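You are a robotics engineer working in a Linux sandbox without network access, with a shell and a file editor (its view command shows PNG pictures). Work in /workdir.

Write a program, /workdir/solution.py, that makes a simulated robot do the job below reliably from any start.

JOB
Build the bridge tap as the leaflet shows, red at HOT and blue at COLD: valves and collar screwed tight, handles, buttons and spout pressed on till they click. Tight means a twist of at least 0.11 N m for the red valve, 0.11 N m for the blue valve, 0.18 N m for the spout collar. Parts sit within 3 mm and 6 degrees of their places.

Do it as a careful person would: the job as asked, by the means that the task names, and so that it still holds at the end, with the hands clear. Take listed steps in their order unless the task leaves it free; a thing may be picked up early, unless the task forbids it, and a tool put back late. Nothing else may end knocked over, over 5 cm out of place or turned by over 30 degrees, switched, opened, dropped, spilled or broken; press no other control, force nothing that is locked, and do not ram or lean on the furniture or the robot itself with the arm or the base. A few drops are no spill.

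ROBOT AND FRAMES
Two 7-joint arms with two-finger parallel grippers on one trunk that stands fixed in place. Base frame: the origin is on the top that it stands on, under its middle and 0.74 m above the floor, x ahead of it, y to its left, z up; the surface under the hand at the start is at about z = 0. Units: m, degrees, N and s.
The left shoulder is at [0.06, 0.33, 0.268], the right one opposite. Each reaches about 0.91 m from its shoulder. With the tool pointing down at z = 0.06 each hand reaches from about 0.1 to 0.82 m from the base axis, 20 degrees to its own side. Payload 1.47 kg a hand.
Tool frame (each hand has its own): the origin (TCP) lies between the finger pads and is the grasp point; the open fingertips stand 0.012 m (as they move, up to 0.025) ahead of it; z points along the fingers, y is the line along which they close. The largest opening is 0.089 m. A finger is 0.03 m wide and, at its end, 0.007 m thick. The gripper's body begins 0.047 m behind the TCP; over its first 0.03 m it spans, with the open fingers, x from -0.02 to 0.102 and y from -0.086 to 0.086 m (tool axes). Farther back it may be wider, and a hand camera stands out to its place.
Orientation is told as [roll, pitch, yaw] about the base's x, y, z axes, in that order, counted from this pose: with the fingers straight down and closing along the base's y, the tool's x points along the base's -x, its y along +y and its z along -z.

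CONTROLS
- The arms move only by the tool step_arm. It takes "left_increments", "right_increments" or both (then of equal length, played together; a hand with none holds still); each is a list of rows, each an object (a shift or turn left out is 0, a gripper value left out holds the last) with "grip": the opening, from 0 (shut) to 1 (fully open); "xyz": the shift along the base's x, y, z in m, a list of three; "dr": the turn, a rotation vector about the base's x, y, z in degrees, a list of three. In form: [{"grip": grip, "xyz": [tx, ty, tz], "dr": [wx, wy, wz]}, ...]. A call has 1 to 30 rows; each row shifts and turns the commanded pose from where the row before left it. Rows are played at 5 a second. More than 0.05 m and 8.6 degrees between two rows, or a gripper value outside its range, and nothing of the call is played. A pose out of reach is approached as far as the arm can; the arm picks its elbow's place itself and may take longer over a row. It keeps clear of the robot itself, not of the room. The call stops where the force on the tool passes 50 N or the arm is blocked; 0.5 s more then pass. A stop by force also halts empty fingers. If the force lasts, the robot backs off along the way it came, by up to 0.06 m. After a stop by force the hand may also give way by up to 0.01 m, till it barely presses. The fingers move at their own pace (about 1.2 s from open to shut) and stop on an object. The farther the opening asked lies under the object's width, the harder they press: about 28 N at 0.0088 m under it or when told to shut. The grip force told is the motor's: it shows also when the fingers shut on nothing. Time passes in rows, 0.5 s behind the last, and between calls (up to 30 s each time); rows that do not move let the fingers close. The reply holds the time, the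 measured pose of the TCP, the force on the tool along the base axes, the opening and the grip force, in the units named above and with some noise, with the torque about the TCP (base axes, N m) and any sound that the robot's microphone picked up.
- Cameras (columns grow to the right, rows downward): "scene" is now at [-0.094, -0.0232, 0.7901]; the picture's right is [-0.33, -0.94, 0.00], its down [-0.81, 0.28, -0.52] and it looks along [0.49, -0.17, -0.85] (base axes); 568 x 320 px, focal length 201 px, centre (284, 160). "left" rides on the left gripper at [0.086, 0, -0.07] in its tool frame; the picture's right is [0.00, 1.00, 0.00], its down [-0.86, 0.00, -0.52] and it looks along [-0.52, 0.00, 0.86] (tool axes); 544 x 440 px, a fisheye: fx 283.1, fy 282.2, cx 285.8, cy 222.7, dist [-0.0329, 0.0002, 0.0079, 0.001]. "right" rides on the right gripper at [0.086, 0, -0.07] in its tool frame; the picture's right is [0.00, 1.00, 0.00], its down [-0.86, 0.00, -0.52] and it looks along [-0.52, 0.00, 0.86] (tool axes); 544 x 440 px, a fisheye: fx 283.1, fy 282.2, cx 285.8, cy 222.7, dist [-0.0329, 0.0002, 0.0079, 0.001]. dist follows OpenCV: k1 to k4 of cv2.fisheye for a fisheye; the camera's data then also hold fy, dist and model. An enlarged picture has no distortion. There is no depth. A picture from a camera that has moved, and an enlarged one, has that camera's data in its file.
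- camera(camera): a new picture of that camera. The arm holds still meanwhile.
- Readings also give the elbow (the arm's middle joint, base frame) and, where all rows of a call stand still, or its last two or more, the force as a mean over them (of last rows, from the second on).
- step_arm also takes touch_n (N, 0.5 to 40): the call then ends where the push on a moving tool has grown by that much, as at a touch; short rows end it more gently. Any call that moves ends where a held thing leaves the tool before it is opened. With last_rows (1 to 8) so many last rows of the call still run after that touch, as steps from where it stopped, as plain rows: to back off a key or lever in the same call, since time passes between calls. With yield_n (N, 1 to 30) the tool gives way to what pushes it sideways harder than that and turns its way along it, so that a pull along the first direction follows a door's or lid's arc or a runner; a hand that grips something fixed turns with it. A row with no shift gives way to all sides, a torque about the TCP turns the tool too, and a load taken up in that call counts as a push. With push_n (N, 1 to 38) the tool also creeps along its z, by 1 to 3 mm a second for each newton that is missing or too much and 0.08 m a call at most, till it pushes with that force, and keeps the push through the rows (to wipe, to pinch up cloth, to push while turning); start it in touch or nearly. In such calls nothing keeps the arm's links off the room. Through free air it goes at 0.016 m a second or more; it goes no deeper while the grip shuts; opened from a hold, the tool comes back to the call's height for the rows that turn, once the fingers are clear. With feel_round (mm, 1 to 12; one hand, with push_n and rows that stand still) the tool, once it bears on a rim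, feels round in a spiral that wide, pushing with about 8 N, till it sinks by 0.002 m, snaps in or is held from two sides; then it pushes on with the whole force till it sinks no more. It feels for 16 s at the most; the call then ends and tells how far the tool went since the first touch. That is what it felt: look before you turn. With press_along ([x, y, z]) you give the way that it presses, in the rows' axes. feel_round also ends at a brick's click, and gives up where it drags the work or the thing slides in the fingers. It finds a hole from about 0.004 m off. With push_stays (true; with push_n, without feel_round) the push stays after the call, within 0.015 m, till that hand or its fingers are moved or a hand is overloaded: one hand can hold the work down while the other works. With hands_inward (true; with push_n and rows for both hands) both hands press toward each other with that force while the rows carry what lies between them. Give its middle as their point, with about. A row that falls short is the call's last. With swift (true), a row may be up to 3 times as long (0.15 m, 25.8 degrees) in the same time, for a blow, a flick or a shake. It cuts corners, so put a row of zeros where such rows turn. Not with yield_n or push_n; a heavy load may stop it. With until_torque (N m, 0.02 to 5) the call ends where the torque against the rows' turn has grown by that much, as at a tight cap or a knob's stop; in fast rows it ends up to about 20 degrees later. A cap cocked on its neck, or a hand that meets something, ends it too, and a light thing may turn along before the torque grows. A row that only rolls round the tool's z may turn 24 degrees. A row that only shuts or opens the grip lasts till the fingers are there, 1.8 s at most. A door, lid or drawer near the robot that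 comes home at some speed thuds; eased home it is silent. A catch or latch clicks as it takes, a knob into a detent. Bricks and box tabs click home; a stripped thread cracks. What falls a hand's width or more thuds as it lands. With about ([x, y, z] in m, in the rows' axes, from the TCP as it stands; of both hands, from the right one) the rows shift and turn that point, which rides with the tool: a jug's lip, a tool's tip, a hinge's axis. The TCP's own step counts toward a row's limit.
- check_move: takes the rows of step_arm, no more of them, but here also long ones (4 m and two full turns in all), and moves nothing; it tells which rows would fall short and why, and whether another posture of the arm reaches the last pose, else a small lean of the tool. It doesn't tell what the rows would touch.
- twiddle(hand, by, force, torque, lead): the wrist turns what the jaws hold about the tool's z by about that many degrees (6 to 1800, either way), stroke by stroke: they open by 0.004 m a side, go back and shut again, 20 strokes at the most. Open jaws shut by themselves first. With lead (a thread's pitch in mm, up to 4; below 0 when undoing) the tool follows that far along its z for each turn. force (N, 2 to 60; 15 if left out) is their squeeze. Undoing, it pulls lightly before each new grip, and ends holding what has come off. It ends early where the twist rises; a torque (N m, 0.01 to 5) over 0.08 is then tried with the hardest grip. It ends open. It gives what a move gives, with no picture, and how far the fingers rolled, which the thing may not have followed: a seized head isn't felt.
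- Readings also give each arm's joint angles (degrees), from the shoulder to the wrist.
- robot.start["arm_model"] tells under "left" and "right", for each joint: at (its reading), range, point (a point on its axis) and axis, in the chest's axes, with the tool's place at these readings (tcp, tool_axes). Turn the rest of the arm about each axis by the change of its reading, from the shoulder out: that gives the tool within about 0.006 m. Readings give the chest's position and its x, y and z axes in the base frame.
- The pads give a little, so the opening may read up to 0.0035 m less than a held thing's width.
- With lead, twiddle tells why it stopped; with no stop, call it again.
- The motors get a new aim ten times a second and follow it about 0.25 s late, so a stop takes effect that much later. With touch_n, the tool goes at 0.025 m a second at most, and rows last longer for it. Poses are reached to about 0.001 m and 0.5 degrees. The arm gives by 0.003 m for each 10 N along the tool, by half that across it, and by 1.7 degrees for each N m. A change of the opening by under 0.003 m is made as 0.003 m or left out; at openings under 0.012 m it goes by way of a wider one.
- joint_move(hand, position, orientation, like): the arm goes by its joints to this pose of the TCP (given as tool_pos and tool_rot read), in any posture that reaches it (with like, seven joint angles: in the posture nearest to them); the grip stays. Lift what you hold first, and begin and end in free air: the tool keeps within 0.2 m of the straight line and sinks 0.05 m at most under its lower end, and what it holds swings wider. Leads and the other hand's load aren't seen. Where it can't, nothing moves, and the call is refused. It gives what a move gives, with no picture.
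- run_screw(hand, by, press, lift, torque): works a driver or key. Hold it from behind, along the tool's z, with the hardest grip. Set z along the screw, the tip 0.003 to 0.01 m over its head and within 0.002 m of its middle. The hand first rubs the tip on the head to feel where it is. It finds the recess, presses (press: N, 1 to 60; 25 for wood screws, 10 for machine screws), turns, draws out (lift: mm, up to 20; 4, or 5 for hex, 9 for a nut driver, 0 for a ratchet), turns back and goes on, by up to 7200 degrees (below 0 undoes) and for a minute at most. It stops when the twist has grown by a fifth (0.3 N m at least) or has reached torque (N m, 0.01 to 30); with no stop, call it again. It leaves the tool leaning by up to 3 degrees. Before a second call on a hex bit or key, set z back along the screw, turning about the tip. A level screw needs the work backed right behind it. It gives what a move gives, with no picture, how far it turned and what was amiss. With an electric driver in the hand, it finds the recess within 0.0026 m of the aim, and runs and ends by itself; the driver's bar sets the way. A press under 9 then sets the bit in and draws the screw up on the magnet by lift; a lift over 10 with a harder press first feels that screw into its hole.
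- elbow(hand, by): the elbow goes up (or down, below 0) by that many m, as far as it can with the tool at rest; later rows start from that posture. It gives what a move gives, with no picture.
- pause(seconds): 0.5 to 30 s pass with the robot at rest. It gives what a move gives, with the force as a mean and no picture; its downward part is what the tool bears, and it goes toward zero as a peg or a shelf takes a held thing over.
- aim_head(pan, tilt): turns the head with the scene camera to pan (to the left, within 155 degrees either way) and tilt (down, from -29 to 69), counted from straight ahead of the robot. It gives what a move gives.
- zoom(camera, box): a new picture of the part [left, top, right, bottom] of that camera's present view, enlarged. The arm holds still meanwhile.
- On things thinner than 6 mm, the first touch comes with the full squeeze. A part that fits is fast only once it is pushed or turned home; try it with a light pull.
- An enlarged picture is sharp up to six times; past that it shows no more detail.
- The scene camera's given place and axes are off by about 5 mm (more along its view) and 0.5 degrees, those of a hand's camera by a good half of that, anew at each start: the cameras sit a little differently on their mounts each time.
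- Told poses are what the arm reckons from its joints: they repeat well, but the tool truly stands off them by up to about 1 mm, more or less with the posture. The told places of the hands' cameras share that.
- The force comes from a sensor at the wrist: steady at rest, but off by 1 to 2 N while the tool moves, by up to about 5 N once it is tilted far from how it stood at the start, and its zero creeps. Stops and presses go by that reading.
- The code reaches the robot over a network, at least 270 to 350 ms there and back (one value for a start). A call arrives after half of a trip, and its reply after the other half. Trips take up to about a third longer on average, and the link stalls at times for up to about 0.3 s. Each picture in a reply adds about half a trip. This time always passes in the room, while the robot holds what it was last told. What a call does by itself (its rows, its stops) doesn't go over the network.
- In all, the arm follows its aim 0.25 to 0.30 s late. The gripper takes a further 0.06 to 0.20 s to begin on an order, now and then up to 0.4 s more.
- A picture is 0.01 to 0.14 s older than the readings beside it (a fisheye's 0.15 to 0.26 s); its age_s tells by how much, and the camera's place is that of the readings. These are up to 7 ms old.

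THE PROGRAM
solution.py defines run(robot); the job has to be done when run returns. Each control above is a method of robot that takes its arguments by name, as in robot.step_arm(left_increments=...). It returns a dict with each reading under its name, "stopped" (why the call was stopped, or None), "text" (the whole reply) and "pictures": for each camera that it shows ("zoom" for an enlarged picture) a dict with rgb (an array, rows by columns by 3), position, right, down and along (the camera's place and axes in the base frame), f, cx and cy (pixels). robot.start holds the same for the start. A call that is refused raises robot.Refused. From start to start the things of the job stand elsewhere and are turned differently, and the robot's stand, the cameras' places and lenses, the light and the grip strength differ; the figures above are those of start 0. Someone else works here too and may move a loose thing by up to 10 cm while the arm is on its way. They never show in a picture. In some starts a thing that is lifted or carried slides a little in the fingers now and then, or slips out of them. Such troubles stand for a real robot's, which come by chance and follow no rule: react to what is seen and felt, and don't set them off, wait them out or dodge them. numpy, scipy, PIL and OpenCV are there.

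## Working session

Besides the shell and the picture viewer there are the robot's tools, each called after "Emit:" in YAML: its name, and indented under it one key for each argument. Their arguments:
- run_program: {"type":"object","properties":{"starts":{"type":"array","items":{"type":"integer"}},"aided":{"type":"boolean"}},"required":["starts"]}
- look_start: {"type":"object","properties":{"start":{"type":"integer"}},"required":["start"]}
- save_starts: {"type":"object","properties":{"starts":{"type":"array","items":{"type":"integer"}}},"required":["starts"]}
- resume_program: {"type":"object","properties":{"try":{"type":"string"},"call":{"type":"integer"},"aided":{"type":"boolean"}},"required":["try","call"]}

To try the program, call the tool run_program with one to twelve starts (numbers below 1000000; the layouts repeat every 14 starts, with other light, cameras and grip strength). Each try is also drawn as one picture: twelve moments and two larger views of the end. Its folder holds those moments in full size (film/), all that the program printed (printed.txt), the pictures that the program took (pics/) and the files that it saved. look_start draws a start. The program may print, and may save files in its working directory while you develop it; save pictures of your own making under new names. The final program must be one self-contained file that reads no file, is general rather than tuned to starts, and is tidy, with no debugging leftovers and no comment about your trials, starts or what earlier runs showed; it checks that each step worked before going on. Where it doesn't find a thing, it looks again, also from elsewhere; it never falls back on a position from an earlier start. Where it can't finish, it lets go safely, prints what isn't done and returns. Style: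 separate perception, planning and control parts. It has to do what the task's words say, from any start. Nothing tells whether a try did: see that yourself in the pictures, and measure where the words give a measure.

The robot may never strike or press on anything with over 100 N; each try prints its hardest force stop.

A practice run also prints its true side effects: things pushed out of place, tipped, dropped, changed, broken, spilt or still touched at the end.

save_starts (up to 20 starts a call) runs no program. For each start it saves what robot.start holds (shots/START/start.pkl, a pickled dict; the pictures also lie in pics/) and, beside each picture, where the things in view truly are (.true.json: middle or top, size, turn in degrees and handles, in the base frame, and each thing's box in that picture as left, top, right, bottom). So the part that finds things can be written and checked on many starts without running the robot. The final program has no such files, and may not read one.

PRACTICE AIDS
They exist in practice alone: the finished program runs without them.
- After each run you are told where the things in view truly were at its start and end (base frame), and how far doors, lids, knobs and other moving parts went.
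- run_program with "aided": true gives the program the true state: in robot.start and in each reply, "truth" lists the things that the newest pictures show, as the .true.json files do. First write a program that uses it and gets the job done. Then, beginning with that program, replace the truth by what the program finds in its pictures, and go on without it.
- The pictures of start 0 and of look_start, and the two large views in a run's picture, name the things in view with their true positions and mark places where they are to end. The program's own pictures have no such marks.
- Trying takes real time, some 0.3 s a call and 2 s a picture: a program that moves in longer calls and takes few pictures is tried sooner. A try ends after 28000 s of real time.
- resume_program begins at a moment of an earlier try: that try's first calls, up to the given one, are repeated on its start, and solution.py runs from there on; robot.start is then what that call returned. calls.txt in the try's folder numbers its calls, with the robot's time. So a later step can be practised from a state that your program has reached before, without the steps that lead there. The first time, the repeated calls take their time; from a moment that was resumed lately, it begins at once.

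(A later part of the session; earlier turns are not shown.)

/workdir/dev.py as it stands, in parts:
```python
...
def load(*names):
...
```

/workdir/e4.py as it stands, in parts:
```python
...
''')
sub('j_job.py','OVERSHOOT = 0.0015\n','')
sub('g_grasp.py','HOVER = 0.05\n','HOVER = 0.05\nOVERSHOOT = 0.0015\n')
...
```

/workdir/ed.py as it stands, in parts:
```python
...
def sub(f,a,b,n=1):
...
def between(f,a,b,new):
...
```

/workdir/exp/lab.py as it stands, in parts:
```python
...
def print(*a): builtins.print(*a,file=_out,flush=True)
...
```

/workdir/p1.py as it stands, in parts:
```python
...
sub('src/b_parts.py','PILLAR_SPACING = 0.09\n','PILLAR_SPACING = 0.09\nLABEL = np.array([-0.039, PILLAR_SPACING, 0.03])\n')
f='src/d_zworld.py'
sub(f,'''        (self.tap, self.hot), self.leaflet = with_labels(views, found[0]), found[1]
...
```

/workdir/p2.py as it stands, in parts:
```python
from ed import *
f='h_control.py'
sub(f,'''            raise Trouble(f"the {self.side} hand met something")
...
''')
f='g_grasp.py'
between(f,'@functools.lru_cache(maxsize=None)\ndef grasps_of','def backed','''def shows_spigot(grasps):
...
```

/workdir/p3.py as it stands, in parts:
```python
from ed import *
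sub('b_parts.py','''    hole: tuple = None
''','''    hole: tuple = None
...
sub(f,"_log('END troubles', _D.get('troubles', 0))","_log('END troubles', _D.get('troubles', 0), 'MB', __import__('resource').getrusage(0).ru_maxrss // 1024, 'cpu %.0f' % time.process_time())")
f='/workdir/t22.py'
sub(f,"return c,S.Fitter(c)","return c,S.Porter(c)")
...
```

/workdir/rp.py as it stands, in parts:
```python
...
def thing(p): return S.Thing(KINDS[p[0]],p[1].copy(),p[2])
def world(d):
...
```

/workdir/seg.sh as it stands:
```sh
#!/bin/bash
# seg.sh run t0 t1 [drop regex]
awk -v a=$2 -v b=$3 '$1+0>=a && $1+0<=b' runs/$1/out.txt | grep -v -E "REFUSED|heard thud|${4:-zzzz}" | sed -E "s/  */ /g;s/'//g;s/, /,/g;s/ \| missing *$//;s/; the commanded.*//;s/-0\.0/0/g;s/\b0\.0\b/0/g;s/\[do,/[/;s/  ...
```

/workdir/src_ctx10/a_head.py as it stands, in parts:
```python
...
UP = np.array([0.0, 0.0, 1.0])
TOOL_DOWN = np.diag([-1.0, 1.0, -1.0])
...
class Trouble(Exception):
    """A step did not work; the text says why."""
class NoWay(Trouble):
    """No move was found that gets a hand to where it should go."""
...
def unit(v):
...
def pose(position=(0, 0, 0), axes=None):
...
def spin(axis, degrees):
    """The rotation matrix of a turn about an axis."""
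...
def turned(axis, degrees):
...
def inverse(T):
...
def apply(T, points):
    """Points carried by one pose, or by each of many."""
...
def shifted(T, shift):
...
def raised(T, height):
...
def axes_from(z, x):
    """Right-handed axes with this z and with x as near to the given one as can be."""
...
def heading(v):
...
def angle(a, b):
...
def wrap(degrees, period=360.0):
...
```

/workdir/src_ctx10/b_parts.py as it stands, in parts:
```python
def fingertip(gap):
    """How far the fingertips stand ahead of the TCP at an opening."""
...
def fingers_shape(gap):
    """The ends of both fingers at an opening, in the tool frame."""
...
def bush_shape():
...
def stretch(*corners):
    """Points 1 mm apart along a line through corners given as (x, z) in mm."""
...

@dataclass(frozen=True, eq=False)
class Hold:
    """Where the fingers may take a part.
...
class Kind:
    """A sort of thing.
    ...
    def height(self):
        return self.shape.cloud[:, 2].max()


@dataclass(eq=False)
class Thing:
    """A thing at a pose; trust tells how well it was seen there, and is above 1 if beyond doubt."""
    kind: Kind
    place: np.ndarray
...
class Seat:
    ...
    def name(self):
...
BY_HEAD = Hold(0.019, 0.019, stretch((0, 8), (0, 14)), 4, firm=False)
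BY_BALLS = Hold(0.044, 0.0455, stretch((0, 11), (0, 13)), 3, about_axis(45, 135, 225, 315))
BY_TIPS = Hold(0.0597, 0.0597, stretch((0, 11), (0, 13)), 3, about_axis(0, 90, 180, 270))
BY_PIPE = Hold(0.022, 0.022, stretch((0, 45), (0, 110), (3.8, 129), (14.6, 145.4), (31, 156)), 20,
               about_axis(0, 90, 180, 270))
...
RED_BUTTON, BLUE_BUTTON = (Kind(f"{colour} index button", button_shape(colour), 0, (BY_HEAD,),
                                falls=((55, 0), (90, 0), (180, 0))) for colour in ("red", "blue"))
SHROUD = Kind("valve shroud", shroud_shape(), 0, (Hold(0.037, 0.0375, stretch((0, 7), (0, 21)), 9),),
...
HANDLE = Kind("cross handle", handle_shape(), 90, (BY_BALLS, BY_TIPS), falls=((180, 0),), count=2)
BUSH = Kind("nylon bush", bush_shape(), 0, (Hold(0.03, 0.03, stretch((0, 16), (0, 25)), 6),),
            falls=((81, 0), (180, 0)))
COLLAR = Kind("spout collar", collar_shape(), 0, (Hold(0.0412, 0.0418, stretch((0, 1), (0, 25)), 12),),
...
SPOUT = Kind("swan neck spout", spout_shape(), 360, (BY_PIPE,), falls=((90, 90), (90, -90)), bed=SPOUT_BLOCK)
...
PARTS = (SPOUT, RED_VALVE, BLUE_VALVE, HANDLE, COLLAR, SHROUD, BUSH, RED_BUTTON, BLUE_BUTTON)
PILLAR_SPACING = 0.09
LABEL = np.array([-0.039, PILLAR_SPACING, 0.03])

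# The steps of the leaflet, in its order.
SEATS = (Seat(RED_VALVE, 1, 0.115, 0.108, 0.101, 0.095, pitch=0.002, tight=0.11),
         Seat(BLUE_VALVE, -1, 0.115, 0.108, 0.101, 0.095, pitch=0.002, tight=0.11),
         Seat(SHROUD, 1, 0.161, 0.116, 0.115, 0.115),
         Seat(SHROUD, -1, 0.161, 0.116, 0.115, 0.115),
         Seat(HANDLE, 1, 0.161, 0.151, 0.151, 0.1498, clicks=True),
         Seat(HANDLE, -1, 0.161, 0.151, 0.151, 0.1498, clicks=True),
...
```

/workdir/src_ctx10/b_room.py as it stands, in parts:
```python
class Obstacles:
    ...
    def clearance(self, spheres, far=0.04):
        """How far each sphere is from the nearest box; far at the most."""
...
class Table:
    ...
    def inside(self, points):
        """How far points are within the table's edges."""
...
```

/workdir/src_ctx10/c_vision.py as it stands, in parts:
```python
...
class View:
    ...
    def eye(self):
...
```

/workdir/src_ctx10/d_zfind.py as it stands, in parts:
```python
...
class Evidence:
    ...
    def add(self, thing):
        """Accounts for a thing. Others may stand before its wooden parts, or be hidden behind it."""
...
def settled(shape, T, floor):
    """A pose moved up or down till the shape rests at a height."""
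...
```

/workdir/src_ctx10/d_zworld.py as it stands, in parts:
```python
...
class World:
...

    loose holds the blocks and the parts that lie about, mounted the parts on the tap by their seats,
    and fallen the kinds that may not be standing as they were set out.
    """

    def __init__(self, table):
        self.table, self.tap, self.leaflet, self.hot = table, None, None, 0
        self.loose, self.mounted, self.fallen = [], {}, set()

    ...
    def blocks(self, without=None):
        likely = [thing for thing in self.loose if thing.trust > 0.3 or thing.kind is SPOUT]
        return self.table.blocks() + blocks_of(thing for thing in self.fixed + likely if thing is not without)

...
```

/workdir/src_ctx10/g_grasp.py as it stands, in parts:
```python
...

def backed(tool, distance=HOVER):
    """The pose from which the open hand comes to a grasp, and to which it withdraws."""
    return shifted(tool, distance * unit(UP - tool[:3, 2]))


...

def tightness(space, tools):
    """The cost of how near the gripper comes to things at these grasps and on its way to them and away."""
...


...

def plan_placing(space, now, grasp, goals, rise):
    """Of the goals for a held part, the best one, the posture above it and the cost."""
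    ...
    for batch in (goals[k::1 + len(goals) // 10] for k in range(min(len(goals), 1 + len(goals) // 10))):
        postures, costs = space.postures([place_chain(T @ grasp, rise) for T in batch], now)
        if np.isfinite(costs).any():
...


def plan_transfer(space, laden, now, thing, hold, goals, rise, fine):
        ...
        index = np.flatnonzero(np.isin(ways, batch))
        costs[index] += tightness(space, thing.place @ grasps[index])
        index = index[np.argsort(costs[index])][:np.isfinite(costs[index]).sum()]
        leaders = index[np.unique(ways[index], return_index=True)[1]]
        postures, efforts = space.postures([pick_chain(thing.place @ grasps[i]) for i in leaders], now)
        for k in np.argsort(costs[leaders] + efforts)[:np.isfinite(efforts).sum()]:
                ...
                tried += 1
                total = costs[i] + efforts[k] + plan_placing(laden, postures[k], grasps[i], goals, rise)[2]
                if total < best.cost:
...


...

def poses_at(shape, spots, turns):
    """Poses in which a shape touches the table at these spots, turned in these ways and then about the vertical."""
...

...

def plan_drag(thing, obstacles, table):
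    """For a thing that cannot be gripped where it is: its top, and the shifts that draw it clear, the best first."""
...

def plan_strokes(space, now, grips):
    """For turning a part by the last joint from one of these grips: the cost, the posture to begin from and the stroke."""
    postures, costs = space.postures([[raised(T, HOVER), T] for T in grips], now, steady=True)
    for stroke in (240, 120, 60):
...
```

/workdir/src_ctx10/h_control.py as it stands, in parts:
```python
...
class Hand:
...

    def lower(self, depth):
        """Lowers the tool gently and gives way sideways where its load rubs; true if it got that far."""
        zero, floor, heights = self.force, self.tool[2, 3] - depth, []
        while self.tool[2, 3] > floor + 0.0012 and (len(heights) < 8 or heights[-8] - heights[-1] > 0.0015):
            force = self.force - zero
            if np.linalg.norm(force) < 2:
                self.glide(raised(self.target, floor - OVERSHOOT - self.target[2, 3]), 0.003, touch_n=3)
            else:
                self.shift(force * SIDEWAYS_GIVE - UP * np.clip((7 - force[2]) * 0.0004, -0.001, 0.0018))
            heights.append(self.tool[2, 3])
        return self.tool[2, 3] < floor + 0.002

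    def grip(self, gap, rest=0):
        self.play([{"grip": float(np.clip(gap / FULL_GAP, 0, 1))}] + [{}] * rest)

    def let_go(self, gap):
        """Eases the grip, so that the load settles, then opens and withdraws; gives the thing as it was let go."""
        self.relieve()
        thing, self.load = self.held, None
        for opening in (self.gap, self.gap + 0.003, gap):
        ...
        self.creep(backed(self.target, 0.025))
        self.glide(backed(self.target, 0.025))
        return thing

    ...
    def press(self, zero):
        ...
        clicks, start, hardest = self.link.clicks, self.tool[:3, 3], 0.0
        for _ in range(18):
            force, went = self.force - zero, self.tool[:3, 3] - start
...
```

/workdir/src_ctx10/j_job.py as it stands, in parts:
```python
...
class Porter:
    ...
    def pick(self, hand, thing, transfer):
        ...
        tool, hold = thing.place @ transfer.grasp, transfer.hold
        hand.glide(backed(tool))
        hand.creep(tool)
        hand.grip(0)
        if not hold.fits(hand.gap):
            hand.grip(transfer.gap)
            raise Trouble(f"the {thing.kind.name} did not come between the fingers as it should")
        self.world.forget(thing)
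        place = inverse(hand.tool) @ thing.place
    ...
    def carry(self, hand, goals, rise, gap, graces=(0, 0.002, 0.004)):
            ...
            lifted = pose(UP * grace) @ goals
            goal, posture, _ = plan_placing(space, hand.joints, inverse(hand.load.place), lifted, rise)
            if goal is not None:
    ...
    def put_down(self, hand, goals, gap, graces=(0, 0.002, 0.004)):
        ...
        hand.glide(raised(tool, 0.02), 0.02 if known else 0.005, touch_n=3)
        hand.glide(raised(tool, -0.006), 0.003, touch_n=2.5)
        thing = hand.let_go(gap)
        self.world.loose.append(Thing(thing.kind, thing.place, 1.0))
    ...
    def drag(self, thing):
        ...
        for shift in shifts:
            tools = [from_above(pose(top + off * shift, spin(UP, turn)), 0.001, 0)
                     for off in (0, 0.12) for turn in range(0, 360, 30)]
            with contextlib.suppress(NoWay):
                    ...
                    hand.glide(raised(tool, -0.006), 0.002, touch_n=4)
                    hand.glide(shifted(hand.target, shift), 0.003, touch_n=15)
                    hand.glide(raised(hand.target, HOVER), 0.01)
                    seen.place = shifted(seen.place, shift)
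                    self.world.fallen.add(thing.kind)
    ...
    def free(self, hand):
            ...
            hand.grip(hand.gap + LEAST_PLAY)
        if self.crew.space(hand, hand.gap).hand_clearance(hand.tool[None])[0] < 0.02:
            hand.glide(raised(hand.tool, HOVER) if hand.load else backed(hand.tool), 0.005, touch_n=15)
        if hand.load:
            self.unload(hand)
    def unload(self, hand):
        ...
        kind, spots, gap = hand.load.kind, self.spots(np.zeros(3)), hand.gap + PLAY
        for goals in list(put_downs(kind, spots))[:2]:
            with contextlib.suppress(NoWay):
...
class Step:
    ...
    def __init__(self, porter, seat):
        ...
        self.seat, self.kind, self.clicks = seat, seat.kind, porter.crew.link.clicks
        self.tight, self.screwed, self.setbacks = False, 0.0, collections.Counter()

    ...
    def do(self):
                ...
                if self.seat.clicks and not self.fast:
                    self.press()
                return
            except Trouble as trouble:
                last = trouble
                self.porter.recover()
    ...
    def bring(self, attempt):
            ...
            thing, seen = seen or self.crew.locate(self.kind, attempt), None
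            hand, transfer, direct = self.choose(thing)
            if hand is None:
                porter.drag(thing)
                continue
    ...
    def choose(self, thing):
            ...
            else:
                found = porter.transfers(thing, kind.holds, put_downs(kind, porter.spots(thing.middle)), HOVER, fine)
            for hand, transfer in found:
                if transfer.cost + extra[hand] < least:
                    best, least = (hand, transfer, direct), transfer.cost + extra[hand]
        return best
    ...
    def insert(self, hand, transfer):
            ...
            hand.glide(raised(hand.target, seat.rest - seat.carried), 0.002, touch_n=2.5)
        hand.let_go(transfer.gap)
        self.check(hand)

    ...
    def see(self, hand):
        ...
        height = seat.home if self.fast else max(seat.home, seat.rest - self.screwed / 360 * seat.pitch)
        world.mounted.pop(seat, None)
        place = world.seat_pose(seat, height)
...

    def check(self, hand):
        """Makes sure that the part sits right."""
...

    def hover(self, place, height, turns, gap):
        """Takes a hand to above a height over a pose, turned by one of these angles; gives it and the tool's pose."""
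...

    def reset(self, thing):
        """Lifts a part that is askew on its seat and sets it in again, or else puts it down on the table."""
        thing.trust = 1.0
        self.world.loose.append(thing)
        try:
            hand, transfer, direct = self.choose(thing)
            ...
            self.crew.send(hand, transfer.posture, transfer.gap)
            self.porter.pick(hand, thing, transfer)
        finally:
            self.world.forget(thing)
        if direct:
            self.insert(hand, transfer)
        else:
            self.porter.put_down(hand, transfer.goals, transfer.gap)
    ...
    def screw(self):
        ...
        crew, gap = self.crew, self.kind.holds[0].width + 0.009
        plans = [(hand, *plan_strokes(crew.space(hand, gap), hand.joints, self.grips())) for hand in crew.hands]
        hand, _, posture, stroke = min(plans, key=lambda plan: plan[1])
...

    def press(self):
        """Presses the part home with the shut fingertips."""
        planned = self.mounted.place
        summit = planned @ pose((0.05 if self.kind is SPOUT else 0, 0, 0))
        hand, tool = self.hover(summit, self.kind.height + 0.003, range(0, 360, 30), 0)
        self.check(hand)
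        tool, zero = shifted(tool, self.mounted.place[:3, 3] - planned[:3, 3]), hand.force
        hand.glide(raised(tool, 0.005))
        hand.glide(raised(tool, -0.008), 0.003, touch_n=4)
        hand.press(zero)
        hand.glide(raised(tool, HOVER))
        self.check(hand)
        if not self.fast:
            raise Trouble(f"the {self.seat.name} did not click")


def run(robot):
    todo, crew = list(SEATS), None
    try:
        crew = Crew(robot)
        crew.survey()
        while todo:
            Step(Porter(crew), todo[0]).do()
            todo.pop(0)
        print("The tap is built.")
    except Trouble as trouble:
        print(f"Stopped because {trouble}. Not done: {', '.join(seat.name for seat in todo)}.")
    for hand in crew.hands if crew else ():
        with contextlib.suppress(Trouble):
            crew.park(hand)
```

View /workdir/m.png

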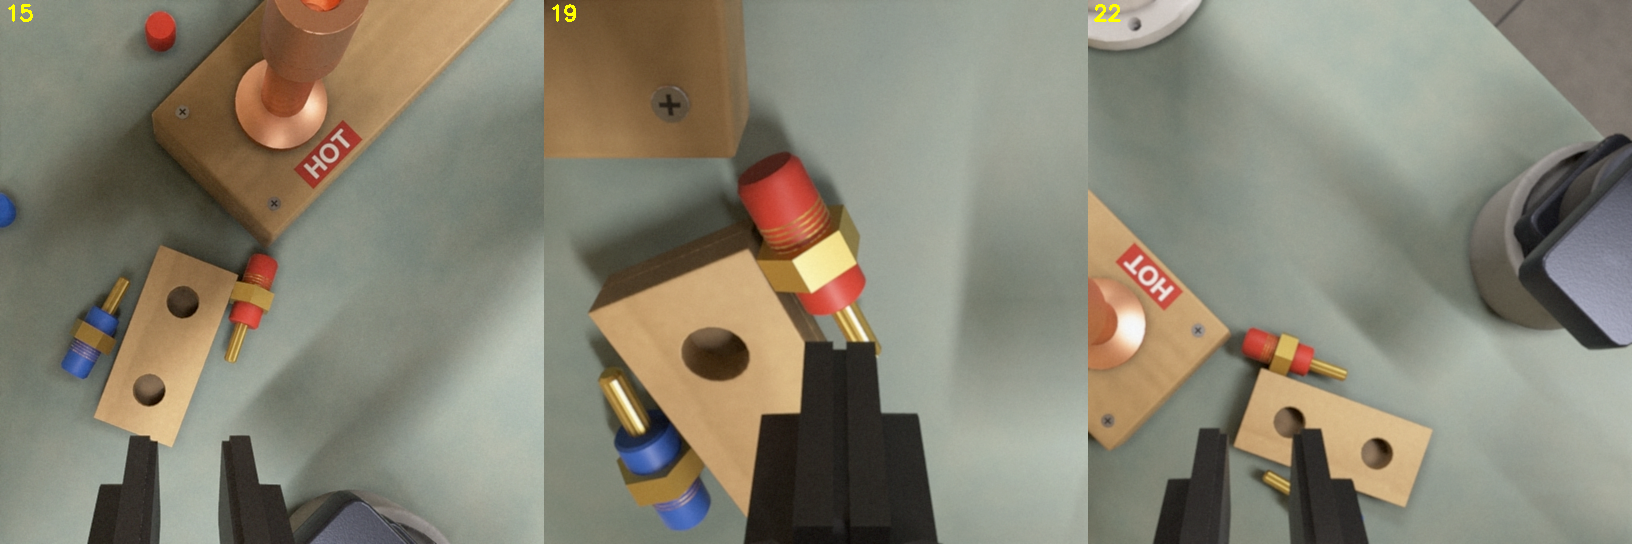

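```bash
cd /workdir; cat runs/0{2[0-8],30}_start*/out.txt 2>/dev/null | grep TROUBLE | sed -E "s/^ *[0-9.]+ TROUBLE //; s/ \[.*//; s/(left|right) (arm|hand)/\2/; s/ at (HOT|COLD)//; s/stopped in row.*\): //" | cut -c1-90 | sort | uniq -c | sort -rn | head -32; grep -h REFUSED runs/030_start*/out.txt | sed -E "s/^ *[0-9.]+ //; s/[0-9.-]+/N/g" | cut -c1-200 | sort | uniq -c | sort -rn | head -5; cat t34.py exp/drops.py
```

```text
     18 the tap was not made out
     10 the red valve cannot be reached
      9 the blue index button did not click
      9 the arm found no way
      7 the swan neck spout was not found
      7 the cross handle was not made out in the fingers
      6 the red valve could not be picked up
      6 the blue valve slipped out of the fingers
      5 the red valve was not found
      5 neither hand can get to the work
      4 the red index button did not click
      4 the cross handle could not be picked up
      4 the blue valve did not go in
      4 the blue index button was not found
      4 the blue index button slipped out of the fingers
      3 the valve shroud slipped out of the fingers
      3 the valve shroud did not go in
      3 the red valve is not on its seat
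      3 the nylon bush did not go in
      3 the cross handle slipped out of the fingers
      3 the cross handle did not come between the fingers as it should
      3 the arm was stopped: the held thing left the tool; the commanded pose is now the measured 
      2 the valve shroud cannot be set down as it is held
      2 the red valve slipped out of the fingers
      2 the hand fell short
      2 the blue valve is not on its seat
      2 the blue valve did not come between the fingers as it should
      2 the blue valve cannot be reached
      2 the blue index button does not sit right
      2 the blue index button cannot be set down as it is held
      1 the valve shroud was not made out in the fingers
      1 the swan neck spout slipped out of the fingers
     48 REFUSED joint_move was refused: it found no way there; nothing moved
from rp import *
import time
ims=[]
for n in (1,2,3,8,9,10,12):
    r=Run('029_start%d'%n)
    for e in r.events:
        if e['kind']!='fallen': continue
        t=e['truth']; c=np.array(t['centre']); k=KINDS[e['name']]
        print(n,e['view'],e['name'],'tilt',t.get('tilt'),'yaw',t.get('yaw'),np.round(c*1000))
        out=[]
        for i in e['view']:
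            w=world(e['world']); v=r.view(i); won=w.update(v)
            near=[x for x in won if S.apart(x.middle,c)<0.03]
            out.append(';'.join('%s t%.0f y%.0f d%.1f %.2f'%(x.kind.name[-6:],S.angle(x.place[:3,2],S.UP),S.heading(x.place[:3,2]),1000*S.apart(x.middle,c),x.trust) for x in near) or '-')
        print('     ',' | '.join(out))


def _run(robot):
    crew = Crew(robot); crew.survey(); porter = Porter(crew); w = crew.world; _D['world'] = w
    rng = np.random.default_rng(int(abs(crew.hands[0].tool[0, 3]) * 1e4)); done = []
    def truth(kind, near):
        for cam in ('scene', 'left', 'right'):
            for t in crew.link.call('camera', camera=cam)['truth']:
                c = np.array(t['centre'])
                if t['name'] == kind.name and all(apart(c, o.middle) > 0.012 for o in w.known(kind)): return t
    for k in list(rng.permutation(10)) + [10]:
        seat = SEATS[k]; kind = seat.kind; _D['seat'] = seat; st = Step(porter, seat); _log('=====', seat.name); _D['troubles'] = 0
        try:
            thing = next((t for t in w.known(kind) if all(apart(t.middle, p) > 0.02 for p in done)), None)
            if thing is None: continue
            hand, tr, direct = st.choose(thing)
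            if hand is None: porter.drag(thing); thing = crew.locate(kind); hand, tr, direct = st.choose(thing)
            crew.send(hand, tr.posture, tr.gap); seen = porter.found_again(hand, thing)
            if not (seen and porter.as_planned(hand, seen, thing, tr)): continue
            porter.pick(hand, seen, tr); mode = rng.choice(['low', 'low', 'high'])
            if mode == 'high':
                goal = pose(hand.tool[:3, 3] * (1, 1, 0) + UP * rng.uniform(0.2, 0.3) + (kind is SPOUT) * UP * 0.08, hand.tool[:3, :3]); hand.glide(goal)
                u = rng.uniform(0.2, 1); goal = shifted(goal, (w.seat_pose(seat, 0)[:3, 3] - goal[:3, 3]) * (1, 1, 0) * u)
                if kind is not SPOUT and crew.space(hand, hand.gap).hand_clearance(nudged(hand.tool, np.outer(np.linspace(0, 1, 9), difference(goal, hand.tool)))).min() > 0.02 and apart(goal[:3, 3], hand.tool[:3, 3]) < 0.3: hand.glide(goal)
            for _ in range(10):
                goal = nudged(hand.tool, np.r_[0, 0, 0, np.radians(rng.uniform(10, 40)) * level(rng.uniform(0, 360))])
                if crew.space(hand, hand.gap + 0.01).postures([[hand.tool, goal]], hand.joints)[1][0] < 9: hand.glide(goal); break
            at = hand.held.middle; hand.load = None; hand.grip(hand.gap + 0.012, rest=10); crew.park(hand)
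            t = truth(kind, at); _log('DROPPED', mode, _mm(at), t and (_mm(t['centre']), t.get('tilt'), t.get('yaw'), t.get('foot_top_z')))
            if t is None or t['centre'][2] < -0.05: continue
            c = np.array(t['centre']); done.append(c); w.fallen.add(kind); before = _state(w)
            if kind.count == 1:
                crew.wonder_about(at)
                try: got = crew.locate(kind, looks=7); _log('LOCATED', _mm(got.middle - c), 'tilt %.0f trust %.2f' % (angle(got.place[:3, 2], UP), got.trust))
                except Trouble as e: _log('NOT LOCATED')
            w.loose = [o for o in w.loose if apart(o.middle, c) > 0.015 or o.kind in BLOCKS]; before = _state(w)
            views = crew.look_round(c + rng.normal(0, 0.004, 3), kind.shape.radius + 0.035)
            t = next((x for x in crew.link.readings['truth'] if x['name'] == kind.name and apart(x['centre'], c) < 0.03), t)
            _event('fallen', view=tuple(v.id for v in views), world=before, name=kind.name, truth=t)
            w.loose.append(Thing(kind, pose(c - kind.shape.middle), 1.2))
        except Trouble as e:
            porter.recover()
```

```bash
cd /workdir; cat > e1.py <<'EOF'
from ed import *
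# control
between('h_control.py','    def lower(self, depth):','    def grip(self','''    def lower(self, depth):
        """Lowers the tool gently and gives way sideways where its load rubs; true if it got that far."""
        zero, floor, heights, touched = self.force, self.tool[2, 3] - depth, [], False
        while self.tool[2, 3] > floor + 0.0012 and (len(heights) < 9 or heights[-9] - heights[-1] > 0.0015):
            force = self.force - zero
            if touched or np.linalg.norm(force) > 2:
                self.shift(force * SIDEWAYS_GIVE - UP * np.clip((8 - force[2]) * 0.0004, -0.001, 0.0022))
                touched = False
            else:
                touched = self.glide(raised(self.target, floor - OVERSHOOT - self.target[2, 3]), 0.003, touch_n=3)
            heights.append(self.tool[2, 3])
        return self.tool[2, 3] < floor + 0.002

''')
sub('h_control.py','''        self.glide(backed(self.target, 0.025))
        return thing''','''        self.glide(backed(self.target, thing.kind.standoff - 0.025))
        return thing''')
between('h_control.py','        for _ in range(18):','        self.relieve()\n        return self.link.clicks','''        for _ in range(22):
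            force, went = self.force - zero, self.tool[:3, 3] - start
            hardest, drift = max(hardest, force[2]), went * (1, 1, 0)
            if self.link.clicks > clicks or np.linalg.norm(force) > 44 or went[2] < -0.007 or drift @ drift > 0.005 ** 2:
                break
            self.shift(0.7 * force * SIDEWAYS_GIVE - 0.5 * drift - UP * (0.003 if force[2] < 10 else 0.0015))
''')
sub('b_parts.py','''        return self.shape.cloud[:, 2].max()
''','''        return self.shape.cloud[:, 2].max()

    @property
    def standoff(self):
        """How far the hand withdraws from a grasp before it is clear of the thing."""
        return float(np.clip(self.height, 0.05, 0.11))
''')
sub('b_parts.py','falls=((55, 0), (90, 0), (180, 0)))','falls=((48, 0), (90, 0), (180, 0)))')
sub('b_parts.py','''BUSH = Kind("nylon bush", bush_shape(), 0, (Hold(0.03, 0.03, stretch((0, 16), (0, 25)), 6),),
            falls=((81, 0), (180, 0)))''','''BUSH = Kind("nylon bush", bush_shape(), 0, (BY_FLANGE, BY_SLEEVE), falls=((81, 0), (180, 0)))''')
sub('b_parts.py','BY_BALLS = ','''BY_FLANGE = Hold(0.03, 0.03, stretch((0, 16), (0, 25)), 6)
BY_SLEEVE = Hold(0.0252, 0.03, stretch((0, 1), (0, 15)), 9)
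BY_BALLS = ''')
# planning
between('g_grasp.py','def tightness(space, tools):','@dataclass\nclass Transfer','''def tightness(space, tools, standoff):
    """The cost of how near the gripper comes to things at these grasps and on its way to them and away."""
    costs, ways = np.zeros(len(tools)), unit(UP - tools[:, :3, 2])
    for shifts in [ways * distance for distance in np.linspace(0, standoff, round(standoff / 0.02) + 1)] + [UP * 0.025]:
        free, moved = np.isfinite(costs), tools.copy()
        moved[:, :3, 3] += shifts
        if free.any():
            room = space.hand_clearance(moved[free])
            costs[free] = np.maximum(costs[free], np.where(room > 0, 300 * np.maximum(0.004 - room, 0), np.inf))
    return costs


def pick_chain(tool, kind):
    return [backed(tool, kind.standoff), tool, raised(tool, HOVER)]


def place_chain(tool, kind, rise):
    return [raised(tool, rise), raised(tool, rise / 2), tool, backed(tool, kind.standoff)]


''')
sub('g_grasp.py','def plan_placing(space, now, grasp, goals, rise):','def plan_placing(space, now, kind, grasp, goals, rise):')
sub('g_grasp.py','place_chain(T @ grasp, rise)','place_chain(T @ grasp, kind, rise)')
sub('g_grasp.py','tightness(space, thing.place @ grasps[index])','tightness(space, thing.place @ grasps[index], thing.kind.standoff)')
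sub('g_grasp.py','pick_chain(thing.place @ grasps[i])','pick_chain(thing.place @ grasps[i], thing.kind)')
sub('g_grasp.py','plan_placing(laden, postures[k], grasps[i], goals, rise)','plan_placing(laden, postures[k], thing.kind, grasps[i], goals, rise)')
sub('g_grasp.py','def backed(tool, distance=HOVER):\n    """The pose from which the open hand comes to a grasp, and to which it withdraws."""','def backed(tool, distance):\n    """A pose on the way by which the open hand comes to a grasp and withdraws from it."""')
sub('j_job.py','plan_placing(space, hand.joints, inverse(hand.load.place), lifted, rise)','plan_placing(space, hand.joints, hand.load.kind, inverse(hand.load.place), lifted, rise)')
sub('j_job.py','''        hand.glide(backed(tool))
        hand.creep(tool)''','''        hand.glide(backed(tool, thing.kind.standoff))
        hand.creep(tool)''')
sub('j_job.py','''            hand.grip(transfer.gap)
            raise Trouble(f"the {thing.kind.name} did not come''','''            hand.grip(transfer.gap)
            self.world.fallen.add(thing.kind)
            raise Trouble(f"the {thing.kind.name} did not come''')
sub('j_job.py','hand.glide(shifted(hand.target, shift), 0.003, touch_n=15)','hand.glide(shifted(hand.target, shift), 0.003, push_n=5)')
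sub('j_job.py','''        if self.crew.space(hand, hand.gap).hand_clearance(hand.tool[None])[0] < 0.02:
            hand.glide(raised(hand.tool, HOVER) if hand.load else backed(hand.tool), 0.005, touch_n=15)
''','''        for _ in range(1 if hand.load else 3):
            if self.crew.space(hand, 0).hand_clearance(hand.tool[None])[0] < 0.015:
                hand.glide(raised(hand.tool, HOVER) if hand.load else backed(hand.tool, 0.04), 0.005, touch_n=15)
''')
sub('j_job.py','''        hand.glide(raised(hand.target, HOVER), 0.01)
        self.check(hand)''','''        hand.glide(raised(hand.target, self.kind.standoff), 0.01)
        self.check(hand)''')
sub('g_grasp.py','space.postures([[raised(T, HOVER), T] for T in grips], now, steady=True)','space.postures([[raised(T, standoff), T] for T in grips], now, steady=True)')
sub('g_grasp.py','def plan_strokes(space, now, grips):','def plan_strokes(space, now, grips, standoff):')
sub('j_job.py','plan_strokes(crew.space(hand, gap), hand.joints, self.grips()))','plan_strokes(crew.space(hand, gap), hand.joints, self.grips(), self.kind.standoff))')
EOF
PYTHONPATH=/workdir python3 e1.py; cat t22.py dev.py | head -70; ./seg.sh 030_start30 1700 2400 'align|held| view' | tail -24
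```

```text
"""planning on the true layouts with the real Crew/Fitter"""
from ds import *; import time,types
np.set_printoptions(precision=2,suppress=True,linewidth=220)
S=load(); TAPS={**{n:(0.23,-0.05,0) for n in (1,4,6,10)},**{n:(0.23,-0.25,0) for n in (2,7,9,11,12,13)},5:(0.23,-0.15,0),**{n:(0.3394,-0.297,45) for n in (0,3,8)}}
def setup(n):
    c=S.Crew(types.SimpleNamespace(start=pickle.load(open(f'shots/{n}/start.pkl','rb')))); w=c.world
    TT=true_things(S,n); w.leaflet=[t for t in TT if t.kind is S.LEAFLET][0]; w.loose=[S.Thing(t.kind,t.place,1.5) for t in TT if t is not w.leaflet]
    x,y,a=TAPS[n]; w.tap=S.Thing(S.TAP,S.pose((x,y,0),S.spin(S.UP,a))); w.hot=1
    for h in c.hands: put(h,c.berths[h])
    return c,S.Porter(c)
def put(h,q): h.link.readings[h.side+'_joint angles']=list(q)
EX=[0]; _ex=S.Space.shortest
def ex(s,*a): EX[0]+=1; return _ex(s,*a)
S.Space.shortest=ex
def go(c,h,q,gap,load=None):
    put(h.other,c.berths[h.other]); EX[0]=0
    way=c.space(h,gap,None,load).route(h.joints,q,c.rng); s='NOWAY' if way is None else ('R%d/'%EX[0] if EX[0]>1 else '')+'%d:'%len(way)+'%.1f'%sum(np.abs(b-a)@S.JOINT_SWEEP for a,b in zip(way,way[1:]))
    put(h,q); F=h.arm.frames([q])[0]
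    return '%s %s'%(str(np.round(q).astype(int)).replace('  ',' ').replace('  ',' '),s)
if __name__=='__main__':
  ONLY=os.environ.get('ONLY','')
  for n in [int(a) for a in sys.argv[1:]]:
    c,f=setup(n); w=c.world; print('--',n,'berths',[np.round(c.berths[h]).astype(int) for h in c.hands])
    for seat in S.SEATS:
      th=w.known(seat.kind)[0]; st=S.Step(f,seat)
      for rep in range(3 if ONLY in seat.name and (ONLY!='valve' or seat.pitch) else 0):
        t0=time.time(); h,tr,direct=st.choose(th); dt=time.time()-t0
        if h is None: print('NO PLAN',seat.name); break
        a=go(c,h,tr.posture,tr.gap); w.forget(th); hgt=seat.carried
        goal,q,_=S.plan_placing(c.space(h,tr.gap),h.joints,tr.grasp,tr.goals,seat.mouth+S.CLEAR-hgt if direct else S.HOVER)
        b=go(c,h,q,tr.hold.width,S.cover_of(th.kind.shape,S.inverse(tr.grasp)))
        print('%-11s'%seat.kind.name[:11],th.middle[:2],h.side[0],'D' if direct else 'RELAY','%.1f'%tr.cost,'%.0f/%.0f'%(S.angle((th.place@tr.grasp)[:3,2],-S.UP),S.angle((goal@tr.grasp)[:3,2],-S.UP)),'%.0fs'%dt,a,'->',b,flush=True)
        if direct: break
        th=S.Thing(th.kind,goal); w.loose.append(th); st.setbacks.update({(x,False):3 for x in c.hands})
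      w.forget(th); w.mounted[seat]=S.Thing(seat.kind,w.seat_pose(seat,seat.home))
import glob,pickle,numpy as np,cv2,sys,os
def load(*names):
    g={'__name__':'sol'}; 
    import types; m=types.ModuleType('sol'); sys.modules['sol']=m
    for f in sorted(glob.glob('/workdir/src/*.py')):
        if not names or os.path.basename(f)[0] in names:
            exec(compile(open(f).read(),f,'exec'),m.__dict__)
    return m
def told(p):
    T=np.eye(4);R=np.column_stack([p['right'],p['down'],p['along']]);u,_,v=np.linalg.svd(R);T[:3,:3]=u@v;T[:3,3]=p['position'];return T
from scipy.spatial.transform import Rotation as Rot
def tool(st,h):
    T=np.eye(4);T[:3,:3]=Rot.from_euler('xyz',st[h+'_tool_rot'],degrees=True).as_matrix()@np.diag([-1.,1,-1]);T[:3,3]=st[h+'_tool_pos'];return T
def draw(S,view,items,screens=(),gamma=1,scale=1,col=(0,255,0),im=None):
    if im is None:
        im=(255*np.clip(view.rgb[...,::-1]/255.,0,1)**gamma).astype(np.uint8).copy()
        if scale!=1: im=cv2.resize(im,None,fx=scale,fy=scale,interpolation=cv2.INTER_CUBIC)
    for it in items:
        px=it if isinstance(it,np.ndarray) else S.Trace(view,it[0],it[1],screens,most=1500).pixels(it[1])
        for u in px: cv2.circle(im,tuple((((u+0.5)*scale-0.5)*16).astype(int)),8,col,-1,cv2.LINE_AA,4)
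    return im
1702.8 lower r steps 0 foot [230.6 -250.1 117.2] off [-0.2 -0.3 0.7] F [-0.5 -0.5 1.8]
1721.8 NO CLICK from z [213.9] by [1.1 0.5 -7.1]
1729.9 on_seat 127 [0 0 -0.3][-0.3 -0.5 -5.7] 0.62 0.20
1729.9 TROUBLE neither hand can get to the work [press,hover,visit] call 979
1742.4 on_seat 128 [0 0 -2.0][-0.2 -0.4 -18.7] 0.48 0.15 0.52
1742.4 TROUBLE neither hand can get to the work [press,hover,visit] call 986
1766.3 on_seat 129 [-0.1 0.1 2.6][0.2 -0.4 -10.8] 0.35 0.09 0.29
1766.3 TROUBLE neither hand can get to the work [press,hover,visit] call 992
1790.2 on_seat 130 [-0.1 0.1 2.7][-0.1 0 -10.8] 0.34 0.08 0.33
1790.2 TROUBLE neither hand can get to the work [press,hover,visit] call 998
1814.2 on_seat 131 [0 0 -0.7][0.1 0 -8.9] 0.42 0.10 0.38
1814.2 TROUBLE neither hand can get to the work [press,hover,visit] call 1004
1814.2 Traceback (most recent call last):
1814.2 END troubles 9 MB 619 cpu 296
```

```bash
cd /workdir; cat > e2.py <<'EOF'
from ed import *
between('g_grasp.py','def poses_at(shape','def plan_drag','''def poses_at(shape, spots, turns, height=0.0005):
    """Poses in which a shape is just over the table at these spots, turned in these ways and about the vertical."""
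    axes = [spin(UP, yaw) @ R for R in turns for yaw in range(0, 360, 45)]
    return np.array([settled(shape, pose(spot - R @ shape.middle, R), height) for spot in spots for R in axes])


def put_downs(kind, spots, height=0.0005):
    """Sets of poses in which a part may be let go on the table at these spots, the most useful first.

    A part that is let go on an edge tips over from there, onto its foot or its side.
    """
    def tilted(tilt):
        return [(tilt, roll) for roll in range(30 * (kind.period == 60), 360 if tilt % 180 else 1, kind.period or 20)]

    tilts = (0, 30, 60, 75, 180) if kind is HANDLE else (0, 30, 90, 105, 180) if kind.falls else (90,)
    for option in [kind.falls] if kind is SPOUT else map(tilted, tilts):
        yield poses_at(kind.shape, spots, [spin((0, 1, 0), tilt) @ spin(UP, roll) for tilt, roll in option], height)


''')
sub('g_grasp.py','def plan_strokes(','''def leant(place, leans, turns):
    """Axes of a tool over a thing at a pose: turned about its own z, and leant about the thing's y."""
    return [place[:3, :3] @ spin((0, 1, 0), lean) @ spin(UP, turn) @ TOOL_DOWN for lean in leans for turn in turns]


def touching(point, axes):
    """The pose of a tool with these axes whose shut fingertips touch a point from above."""
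    tips = fingers_shape(0.0).cloud @ axes.T
    return pose(point - tips[tips[:, 2] < tips[:, 2].min() + 0.0002].mean(0), axes)


def plan_strokes(''')
sub('g_grasp.py','''            tools = [from_above(pose(top''','''''') if 0 else None
sub('j_job.py','''            tools = [from_above(pose(top + off * shift, spin(UP, turn)), 0.001, 0)
                     for off in (0, 0.12) for turn in range(0, 360, 30)]''','''            tools = [touching(top + off * shift + UP * 0.001, axes)
                     for off in (0, 0.12) for axes in leant(np.eye(4), [0], range(0, 360, 30))]''')
sub('j_job.py','''        hand.glide(raised(tool, -0.006), 0.003, touch_n=2.5)
        thing =''','''        hand.glide(raised(tool, -0.006 - apply(goal, hand.load.kind.shape.cloud)[:, 2].min()), 0.003, touch_n=2.5)
        thing =''')
sub('j_job.py','for goals in list(put_downs(kind, spots))[:2]:','for goals in put_downs(kind, spots):')
sub('j_job.py','''                found = porter.transfers(thing, kind.holds, put_downs(kind, porter.spots(thing.middle)), HOVER, fine)
            for hand, transfer in found:
                if transfer.cost + extra[hand] < least:
                    best, least = (hand, transfer, direct), transfer.cost + extra[hand]''','''                goal_sets = put_downs(kind, porter.spots(thing.middle), 0.007 if fine and kind.falls else 0.0005)
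                found = porter.transfers(thing, kind.holds, goal_sets, HOVER, fine)
            for hand, transfer in found:
                cost = transfer.cost + extra[hand] + 10 * bool(transfer.hold and transfer.goals[0, 2, 2] < -0.9)
                if cost < least:
                    best, least = (hand, transfer, direct), cost''')
# things on their seats that are not known to sit right
sub('d_zworld.py','''    loose holds the blocks and the parts that lie about, mounted the parts on the tap by their seats,
    and fallen the kinds that may not be standing as they were set out.''','''    loose holds the blocks and the parts that lie about, mounted the parts on the tap by their seats,
    unsure a part that may be on its seat, and fallen the kinds that may not be standing as they were set out.''')
sub('d_zworld.py','self.loose, self.mounted, self.fallen = [], {}, set()','self.loose, self.mounted, self.unsure, self.fallen = [], {}, [], set()')
sub('d_zworld.py','likely = [thing for thing in self.loose if thing.trust > 0.3 or thing.kind is SPOUT]','likely = self.unsure + [thing for thing in self.loose if thing.trust > 0.3 or thing.kind is SPOUT]')
sub('j_job.py','''            hand, transfer, direct = self.choose(thing)
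            if hand is None:
                porter.drag''','''            self.world.unsure = []
            hand, transfer, direct = self.choose(thing)
            if hand is None:
                porter.drag''')
sub('j_job.py','''        hand.let_go(transfer.gap)
        self.check(hand)''','''        self.world.unsure = [hand.held]
        hand.let_go(transfer.gap)
        self.check(hand)''')
between('j_job.py','        world.mounted.pop(seat, None)','    def check(self','''        meant = Thing(kind, world.seat_pose(seat, height))
        world.mounted.pop(seat, None)
        view = hand.look(meant.middle, 0.11) if kind is SPOUT else hand.look(apply(meant.place, UP * 0.015), 0.06)
        rise, _ = world.align(view, seat, [meant.screen])
        thing = world.on_seat(view, seat, rise) or (meant if self.fast else None)
        world.unsure, leeway = [thing or meant], 0.009 if kind is SPOUT else 0.003
        if thing and seat.home - leeway < thing.place[2, 3] < height + leeway and angle(thing.place[:3, 2], UP) < 6:
            self.accept(pose(world.seat_pose(seat, height)[:3, 3], axes_from(UP, thing.place[:3, 0])))
        return thing

    def accept(self, place):
        self.world.mounted[self.seat], self.world.unsure = Thing(self.kind, place), []

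''')
between('j_job.py','    def hover(self','    def reset(','''    def hover(self, place, point, gap):
        """Takes a hand to above a point of a thing, upright if it can; gives it and the pose that touches the point."""
        first = self.crew.rng.uniform(0, 60)
        for leans in ([0], [-25, 25], [-45, 45]):
            turns = np.arange(0, 360, 90) if any(leans) else first + np.arange(0, 360, 60)
            tools = [touching(apply(place, point), axes) for axes in leant(place, leans, turns)]
            with contextlib.suppress(NoWay):
                hand, chain = self.crew.visit([[raised(T, HOVER), raised(T, 0.003)] for T in tools], gap)
                return hand, raised(chain[0], -HOVER)
        raise NoWay(f"neither hand can get above the {self.seat.name}")

    def review(self):
        """After trouble: looks at the seat anew, and lifts a part that is askew there and sets it in again."""
        place = self.world.seat_pose(self.seat, self.seat.mouth)
        thing = self.see(self.hover(place, UP * (self.kind.height + 0.005), 0.05)[0])
        if thing is None:
            self.screwed = 0.0
            self.world.fallen.add(self.kind)
        elif not self.mounted and (self.fast or self.screwed > 180):
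            self.accept(thing.place)
        elif not self.mounted or self.vain_presses >= 2:
            self.reset(thing)

''')
sub('j_job.py','''        thing.trust = 1.0
        self.world.loose.append(thing)
''','''        thing.trust, self.vain_presses, self.world.unsure = 1.0, 0, []
        self.world.mounted.pop(self.seat, None)
        self.world.loose.append(thing)
''')
sub('j_job.py','''            self.porter.pick(hand, thing, transfer)
        finally:
            self.world.forget(thing)
''','''            self.porter.pick(hand, thing, transfer)
        except Trouble:
            self.world.forget(thing)
            self.world.unsure = [thing]
            raise
''')
sub('j_job.py','self.tight, self.screwed, self.setbacks = False, 0.0, collections.Counter()','self.tight, self.screwed, self.vain_presses, self.setbacks = False, 0.0, 0, collections.Counter()')
between('j_job.py','    def press(self):','def run(robot)','''    def press(self):
        """Presses the part home with the shut fingertips."""
        summit = np.array([SUMMIT[0] if self.kind is SPOUT else 0, 0, self.kind.height])
        hand, tool = self.hover(self.mounted.place, summit, 0)
        self.check(hand)
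        tool, zero = touching(apply(self.mounted.place, summit), tool[:3, :3]), hand.force
        hand.glide(raised(tool, 0.015))
        hand.glide(raised(tool, -0.008), 0.003, touch_n=4)
        hand.press(zero)
        hand.glide(raised(tool, HOVER))
        self.check(hand)
        if not self.fast:
            self.vain_presses += 1
            raise Trouble(f"the {self.seat.name} did not click")

    @property
    def swivel(self):
        """By how much the part on its seat has to be turned to point as on the leaflet."""
        return wrap(heading(self.world.seat_pose(self.seat, 0)[:3, 0]) - heading(self.mounted.place[:3, 0]))

    def straighten(self):
        """Swivels the spout by its bow till it points as on the leaflet."""
        while abs(self.swivel) > 2.5:
            place, last, gap = self.mounted.place, abs(self.swivel) <= 20, BY_PIPE.width + 0.02
            motion = place @ turned(UP, np.clip(self.swivel, -20, 20)) @ inverse(place)
            tools = [pose(apply(place, SUMMIT), axes) @ pose(UP * (0.008 - fingertip(BY_PIPE.width)))
                     for axes in leant(place, (0, -25, 25, -45, 45), (0, 180))]
            hand, chain = self.crew.visit([[backed(T, HOVER), T, backed(motion @ T, HOVER)] for T in tools], gap)
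            hand.creep(chain[1])
            hand.grip(0)
            hand.glide(motion @ chain[1], 0.003, touch_n=15)
            hand.grip(gap)
            hand.glide(chain[2], 0.01)
            before = abs(self.swivel)
            self.check(hand)
            if last and abs(self.swivel) < 4.5:
                return
            if abs(self.swivel) > before - 2:
                raise Trouble(f"the {self.seat.name} does not point as it should")


''')
sub('j_job.py','''                    self.press()
                return''','''                    self.press()
                if self.kind is SPOUT:
                    self.straighten()
                return''')
sub('b_parts.py','PILLAR_SPACING = 0.09\n','PILLAR_SPACING = 0.09\nSUMMIT = np.array([0.05, 0, 0.1555])\n')
sub('/workdir/t22.py','h.joints,tr.grasp,tr.goals','h.joints,th.kind,tr.grasp,tr.goals')
EOF
PYTHONPATH=/workdir python3 e2.py; ./mk.sh
cat > t36.py <<'EOF'
"""planning for fallen parts"""
from t22 import *
rng=np.random.default_rng(int(os.environ.get('SEED',0)))
cases=[(6,180),(6,48),(6,90),(8,180),(8,81),(9,180),(9,90),(2,180),(2,93),(4,180),(10,90)]
if os.environ.get('K'): cases=[c for c in cases if str(c[0]) in os.environ['K'].split(',')]
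for n in [int(a) for a in sys.argv[1:]]:
  for k,tilt in cases:
    c,f=setup(n); w=c.world; seat=S.SEATS[k]
    for s in S.SEATS[:k]:
        w.forget(w.known(s.kind)[0]); w.mounted[s]=S.Thing(s.kind,w.seat_pose(s,s.home))
    old=w.known(seat.kind)[0]; w.forget(old); kind=seat.kind
    for _ in range(200):
        R=S.spin(S.UP,rng.uniform(0,360))@S.spin((0,1,0),tilt)@S.spin(S.UP,rng.choice([90,-90]) if kind is S.SPOUT else rng.uniform(0,360) if tilt==180 else 0)
        p=old.middle+(rng.normal(0,0.03,3) if kind is not S.SPOUT else rng.normal(0,0.1,3))
        th=S.Thing(kind,S.settled(kind.shape,S.pose(p-R@kind.shape.middle,R),0),1.5)
        pts=S.apply(th.place,kind.shape.cloud)
        if f.obstacles(0.07).clearance(np.c_[pts,0*pts[:,0]]).min()>0 and w.table.inside(pts).min()>0: break
    w.loose.append(th); st=S.Step(f,seat); out=[]
    for rep in range(4):
        t0=time.time(); h,tr,direct=st.choose(th); dt=time.time()-t0
        if h is None: out.append('NO PLAN %.0fs'%dt); break
        w.forget(th); goal,q,_=S.plan_placing(c.space(h,tr.gap),h.joints,kind,tr.grasp,tr.goals,seat.mouth+S.CLEAR-seat.carried if direct else S.HOVER)
        if goal is None: out.append('NO GOAL'); break
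        g=S.angle(goal[:3,2],S.UP)
        out.append('%s %s c%.1f g%.0f %.0f/%.0f %.0fs'%(h.side[0],'D' if direct else 'R>%.0f'%g,tr.cost,tr.gap*1000,S.angle((th.place@tr.grasp)[:3,2],-S.UP),S.angle((goal@tr.grasp)[:3,2],-S.UP),dt))
        if direct: break
        rest=0 if g<40 or kind is S.HANDLE and g<80 else 180 if g>150 else min((t for t,_ in kind.falls),key=lambda t:abs(t-90))
        R=goal[:3,:3] if kind is S.SPOUT else S.spin(S.UP,S.heading(goal[:3,2]))@S.spin((0,1,0),rest)
        th=S.Thing(kind,S.settled(kind.shape,S.pose(S.apply(goal,kind.shape.middle)-R@kind.shape.middle,R),0),1.5); w.loose.append(th); st.setbacks.update({(x,False):2 for x in c.hands})
    print(n,kind.name[-6:],tilt,np.round(p[:2],2),' | '.join(out),flush=True)
EOF
export OMP_NUM_THREADS=1 OPENBLAS_NUM_THREADS=1; (timeout 560 python3 t36.py 1 > /tmp/a.txt 2>&1 &  timeout 560 python3 t36.py 2 > /tmp/b.txt 2>&1; wait); cat /tmp/a.txt /tmp/b.txt
```

```text
1 button 180 [0.32 0.05] r R>105 c3.9 g26 45/30 24s | r D c2.5 g31 0/90 1s
1 button 48 [0.34 0.07] l D c1.5 g31 18/30 2s
1 button 90 [0.31 0.07] NO PLAN 6s
1 n bush 180 [ 0.55 -0.3 ] r R>90 c2.6 g42 30/60 20s | l D c2.1 g42 6/75 3s
1 n bush 81 [ 0.51 -0.34] r D c2.2 g42 6/75 1s
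1 collar 180 [ 0.3  -0.18] r R>90 c2.7 g54 30/60 3s | l D c1.9 g54 15/75 1s
1 collar 90 [ 0.35 -0.16] l D c2.0 g54 15/75 1s
1 shroud 180 [ 0.15 -0.13] l R>90 c2.9 g50 30/60 29s | r D c2.3 g50 18/75 1s
1 shroud 93 [ 0.12 -0.22] l R>90 c2.0 g50 27/30 6s | r D c2.4 g50 18/75 1s
1 handle 180 [0.24 0.38] l R>75 c4.3 g67 60/45 9s | r D c0.8 g57 0/0 0s
1  spout 90 [ 0.18 -0.59] r R>90 c0.9 g34 15/15 7s | r R>90 c0.8 g34 0/0 11s | r D c3.3 g34 30/60 8s
2 button 180 [ 0.42 -0.05] r R>105 c4.0 g26 45/30 47s | r D c2.5 g31 0/90 0s
2 button 48 [ 0.44 -0.03] r D c1.8 g31 3/45 1s
2 button 90 [ 0.38 -0.05] l D c2.5 g31 0/90 2s
2 n bush 180 [ 0.17 -0.47] r R>90 c3.1 g42 30/60 55s | r D c2.2 g42 6/75 2s
2 n bush 81 [ 0.22 -0.46] r D c4.2 g42 9/90 7s
2 collar 180 [ 0.33 -0.35] l R>90 c2.9 g54 30/60 36s | r D c2.8 g54 15/75 6s
2 collar 90 [ 0.31 -0.36] l D c4.0 g49 19/75 19s
2 shroud 180 [ 0.23 -0.56] r R>90 c2.9 g50 30/60 27s | r D c2.8 g50 33/60 1s
2 shroud 93 [ 0.21 -0.61] r D c3.0 g50 3/90 3s
2 handle 180 [0.17 0.17] r R>75 c3.7 g67 60/45 14s | r D c1.2 g57 0/0 0s
2  spout 90 [ 0.45 -0.6 ] r R>90 c0.7 g34 0/0 6s | r D c3.7 g34 30/60 4s
```

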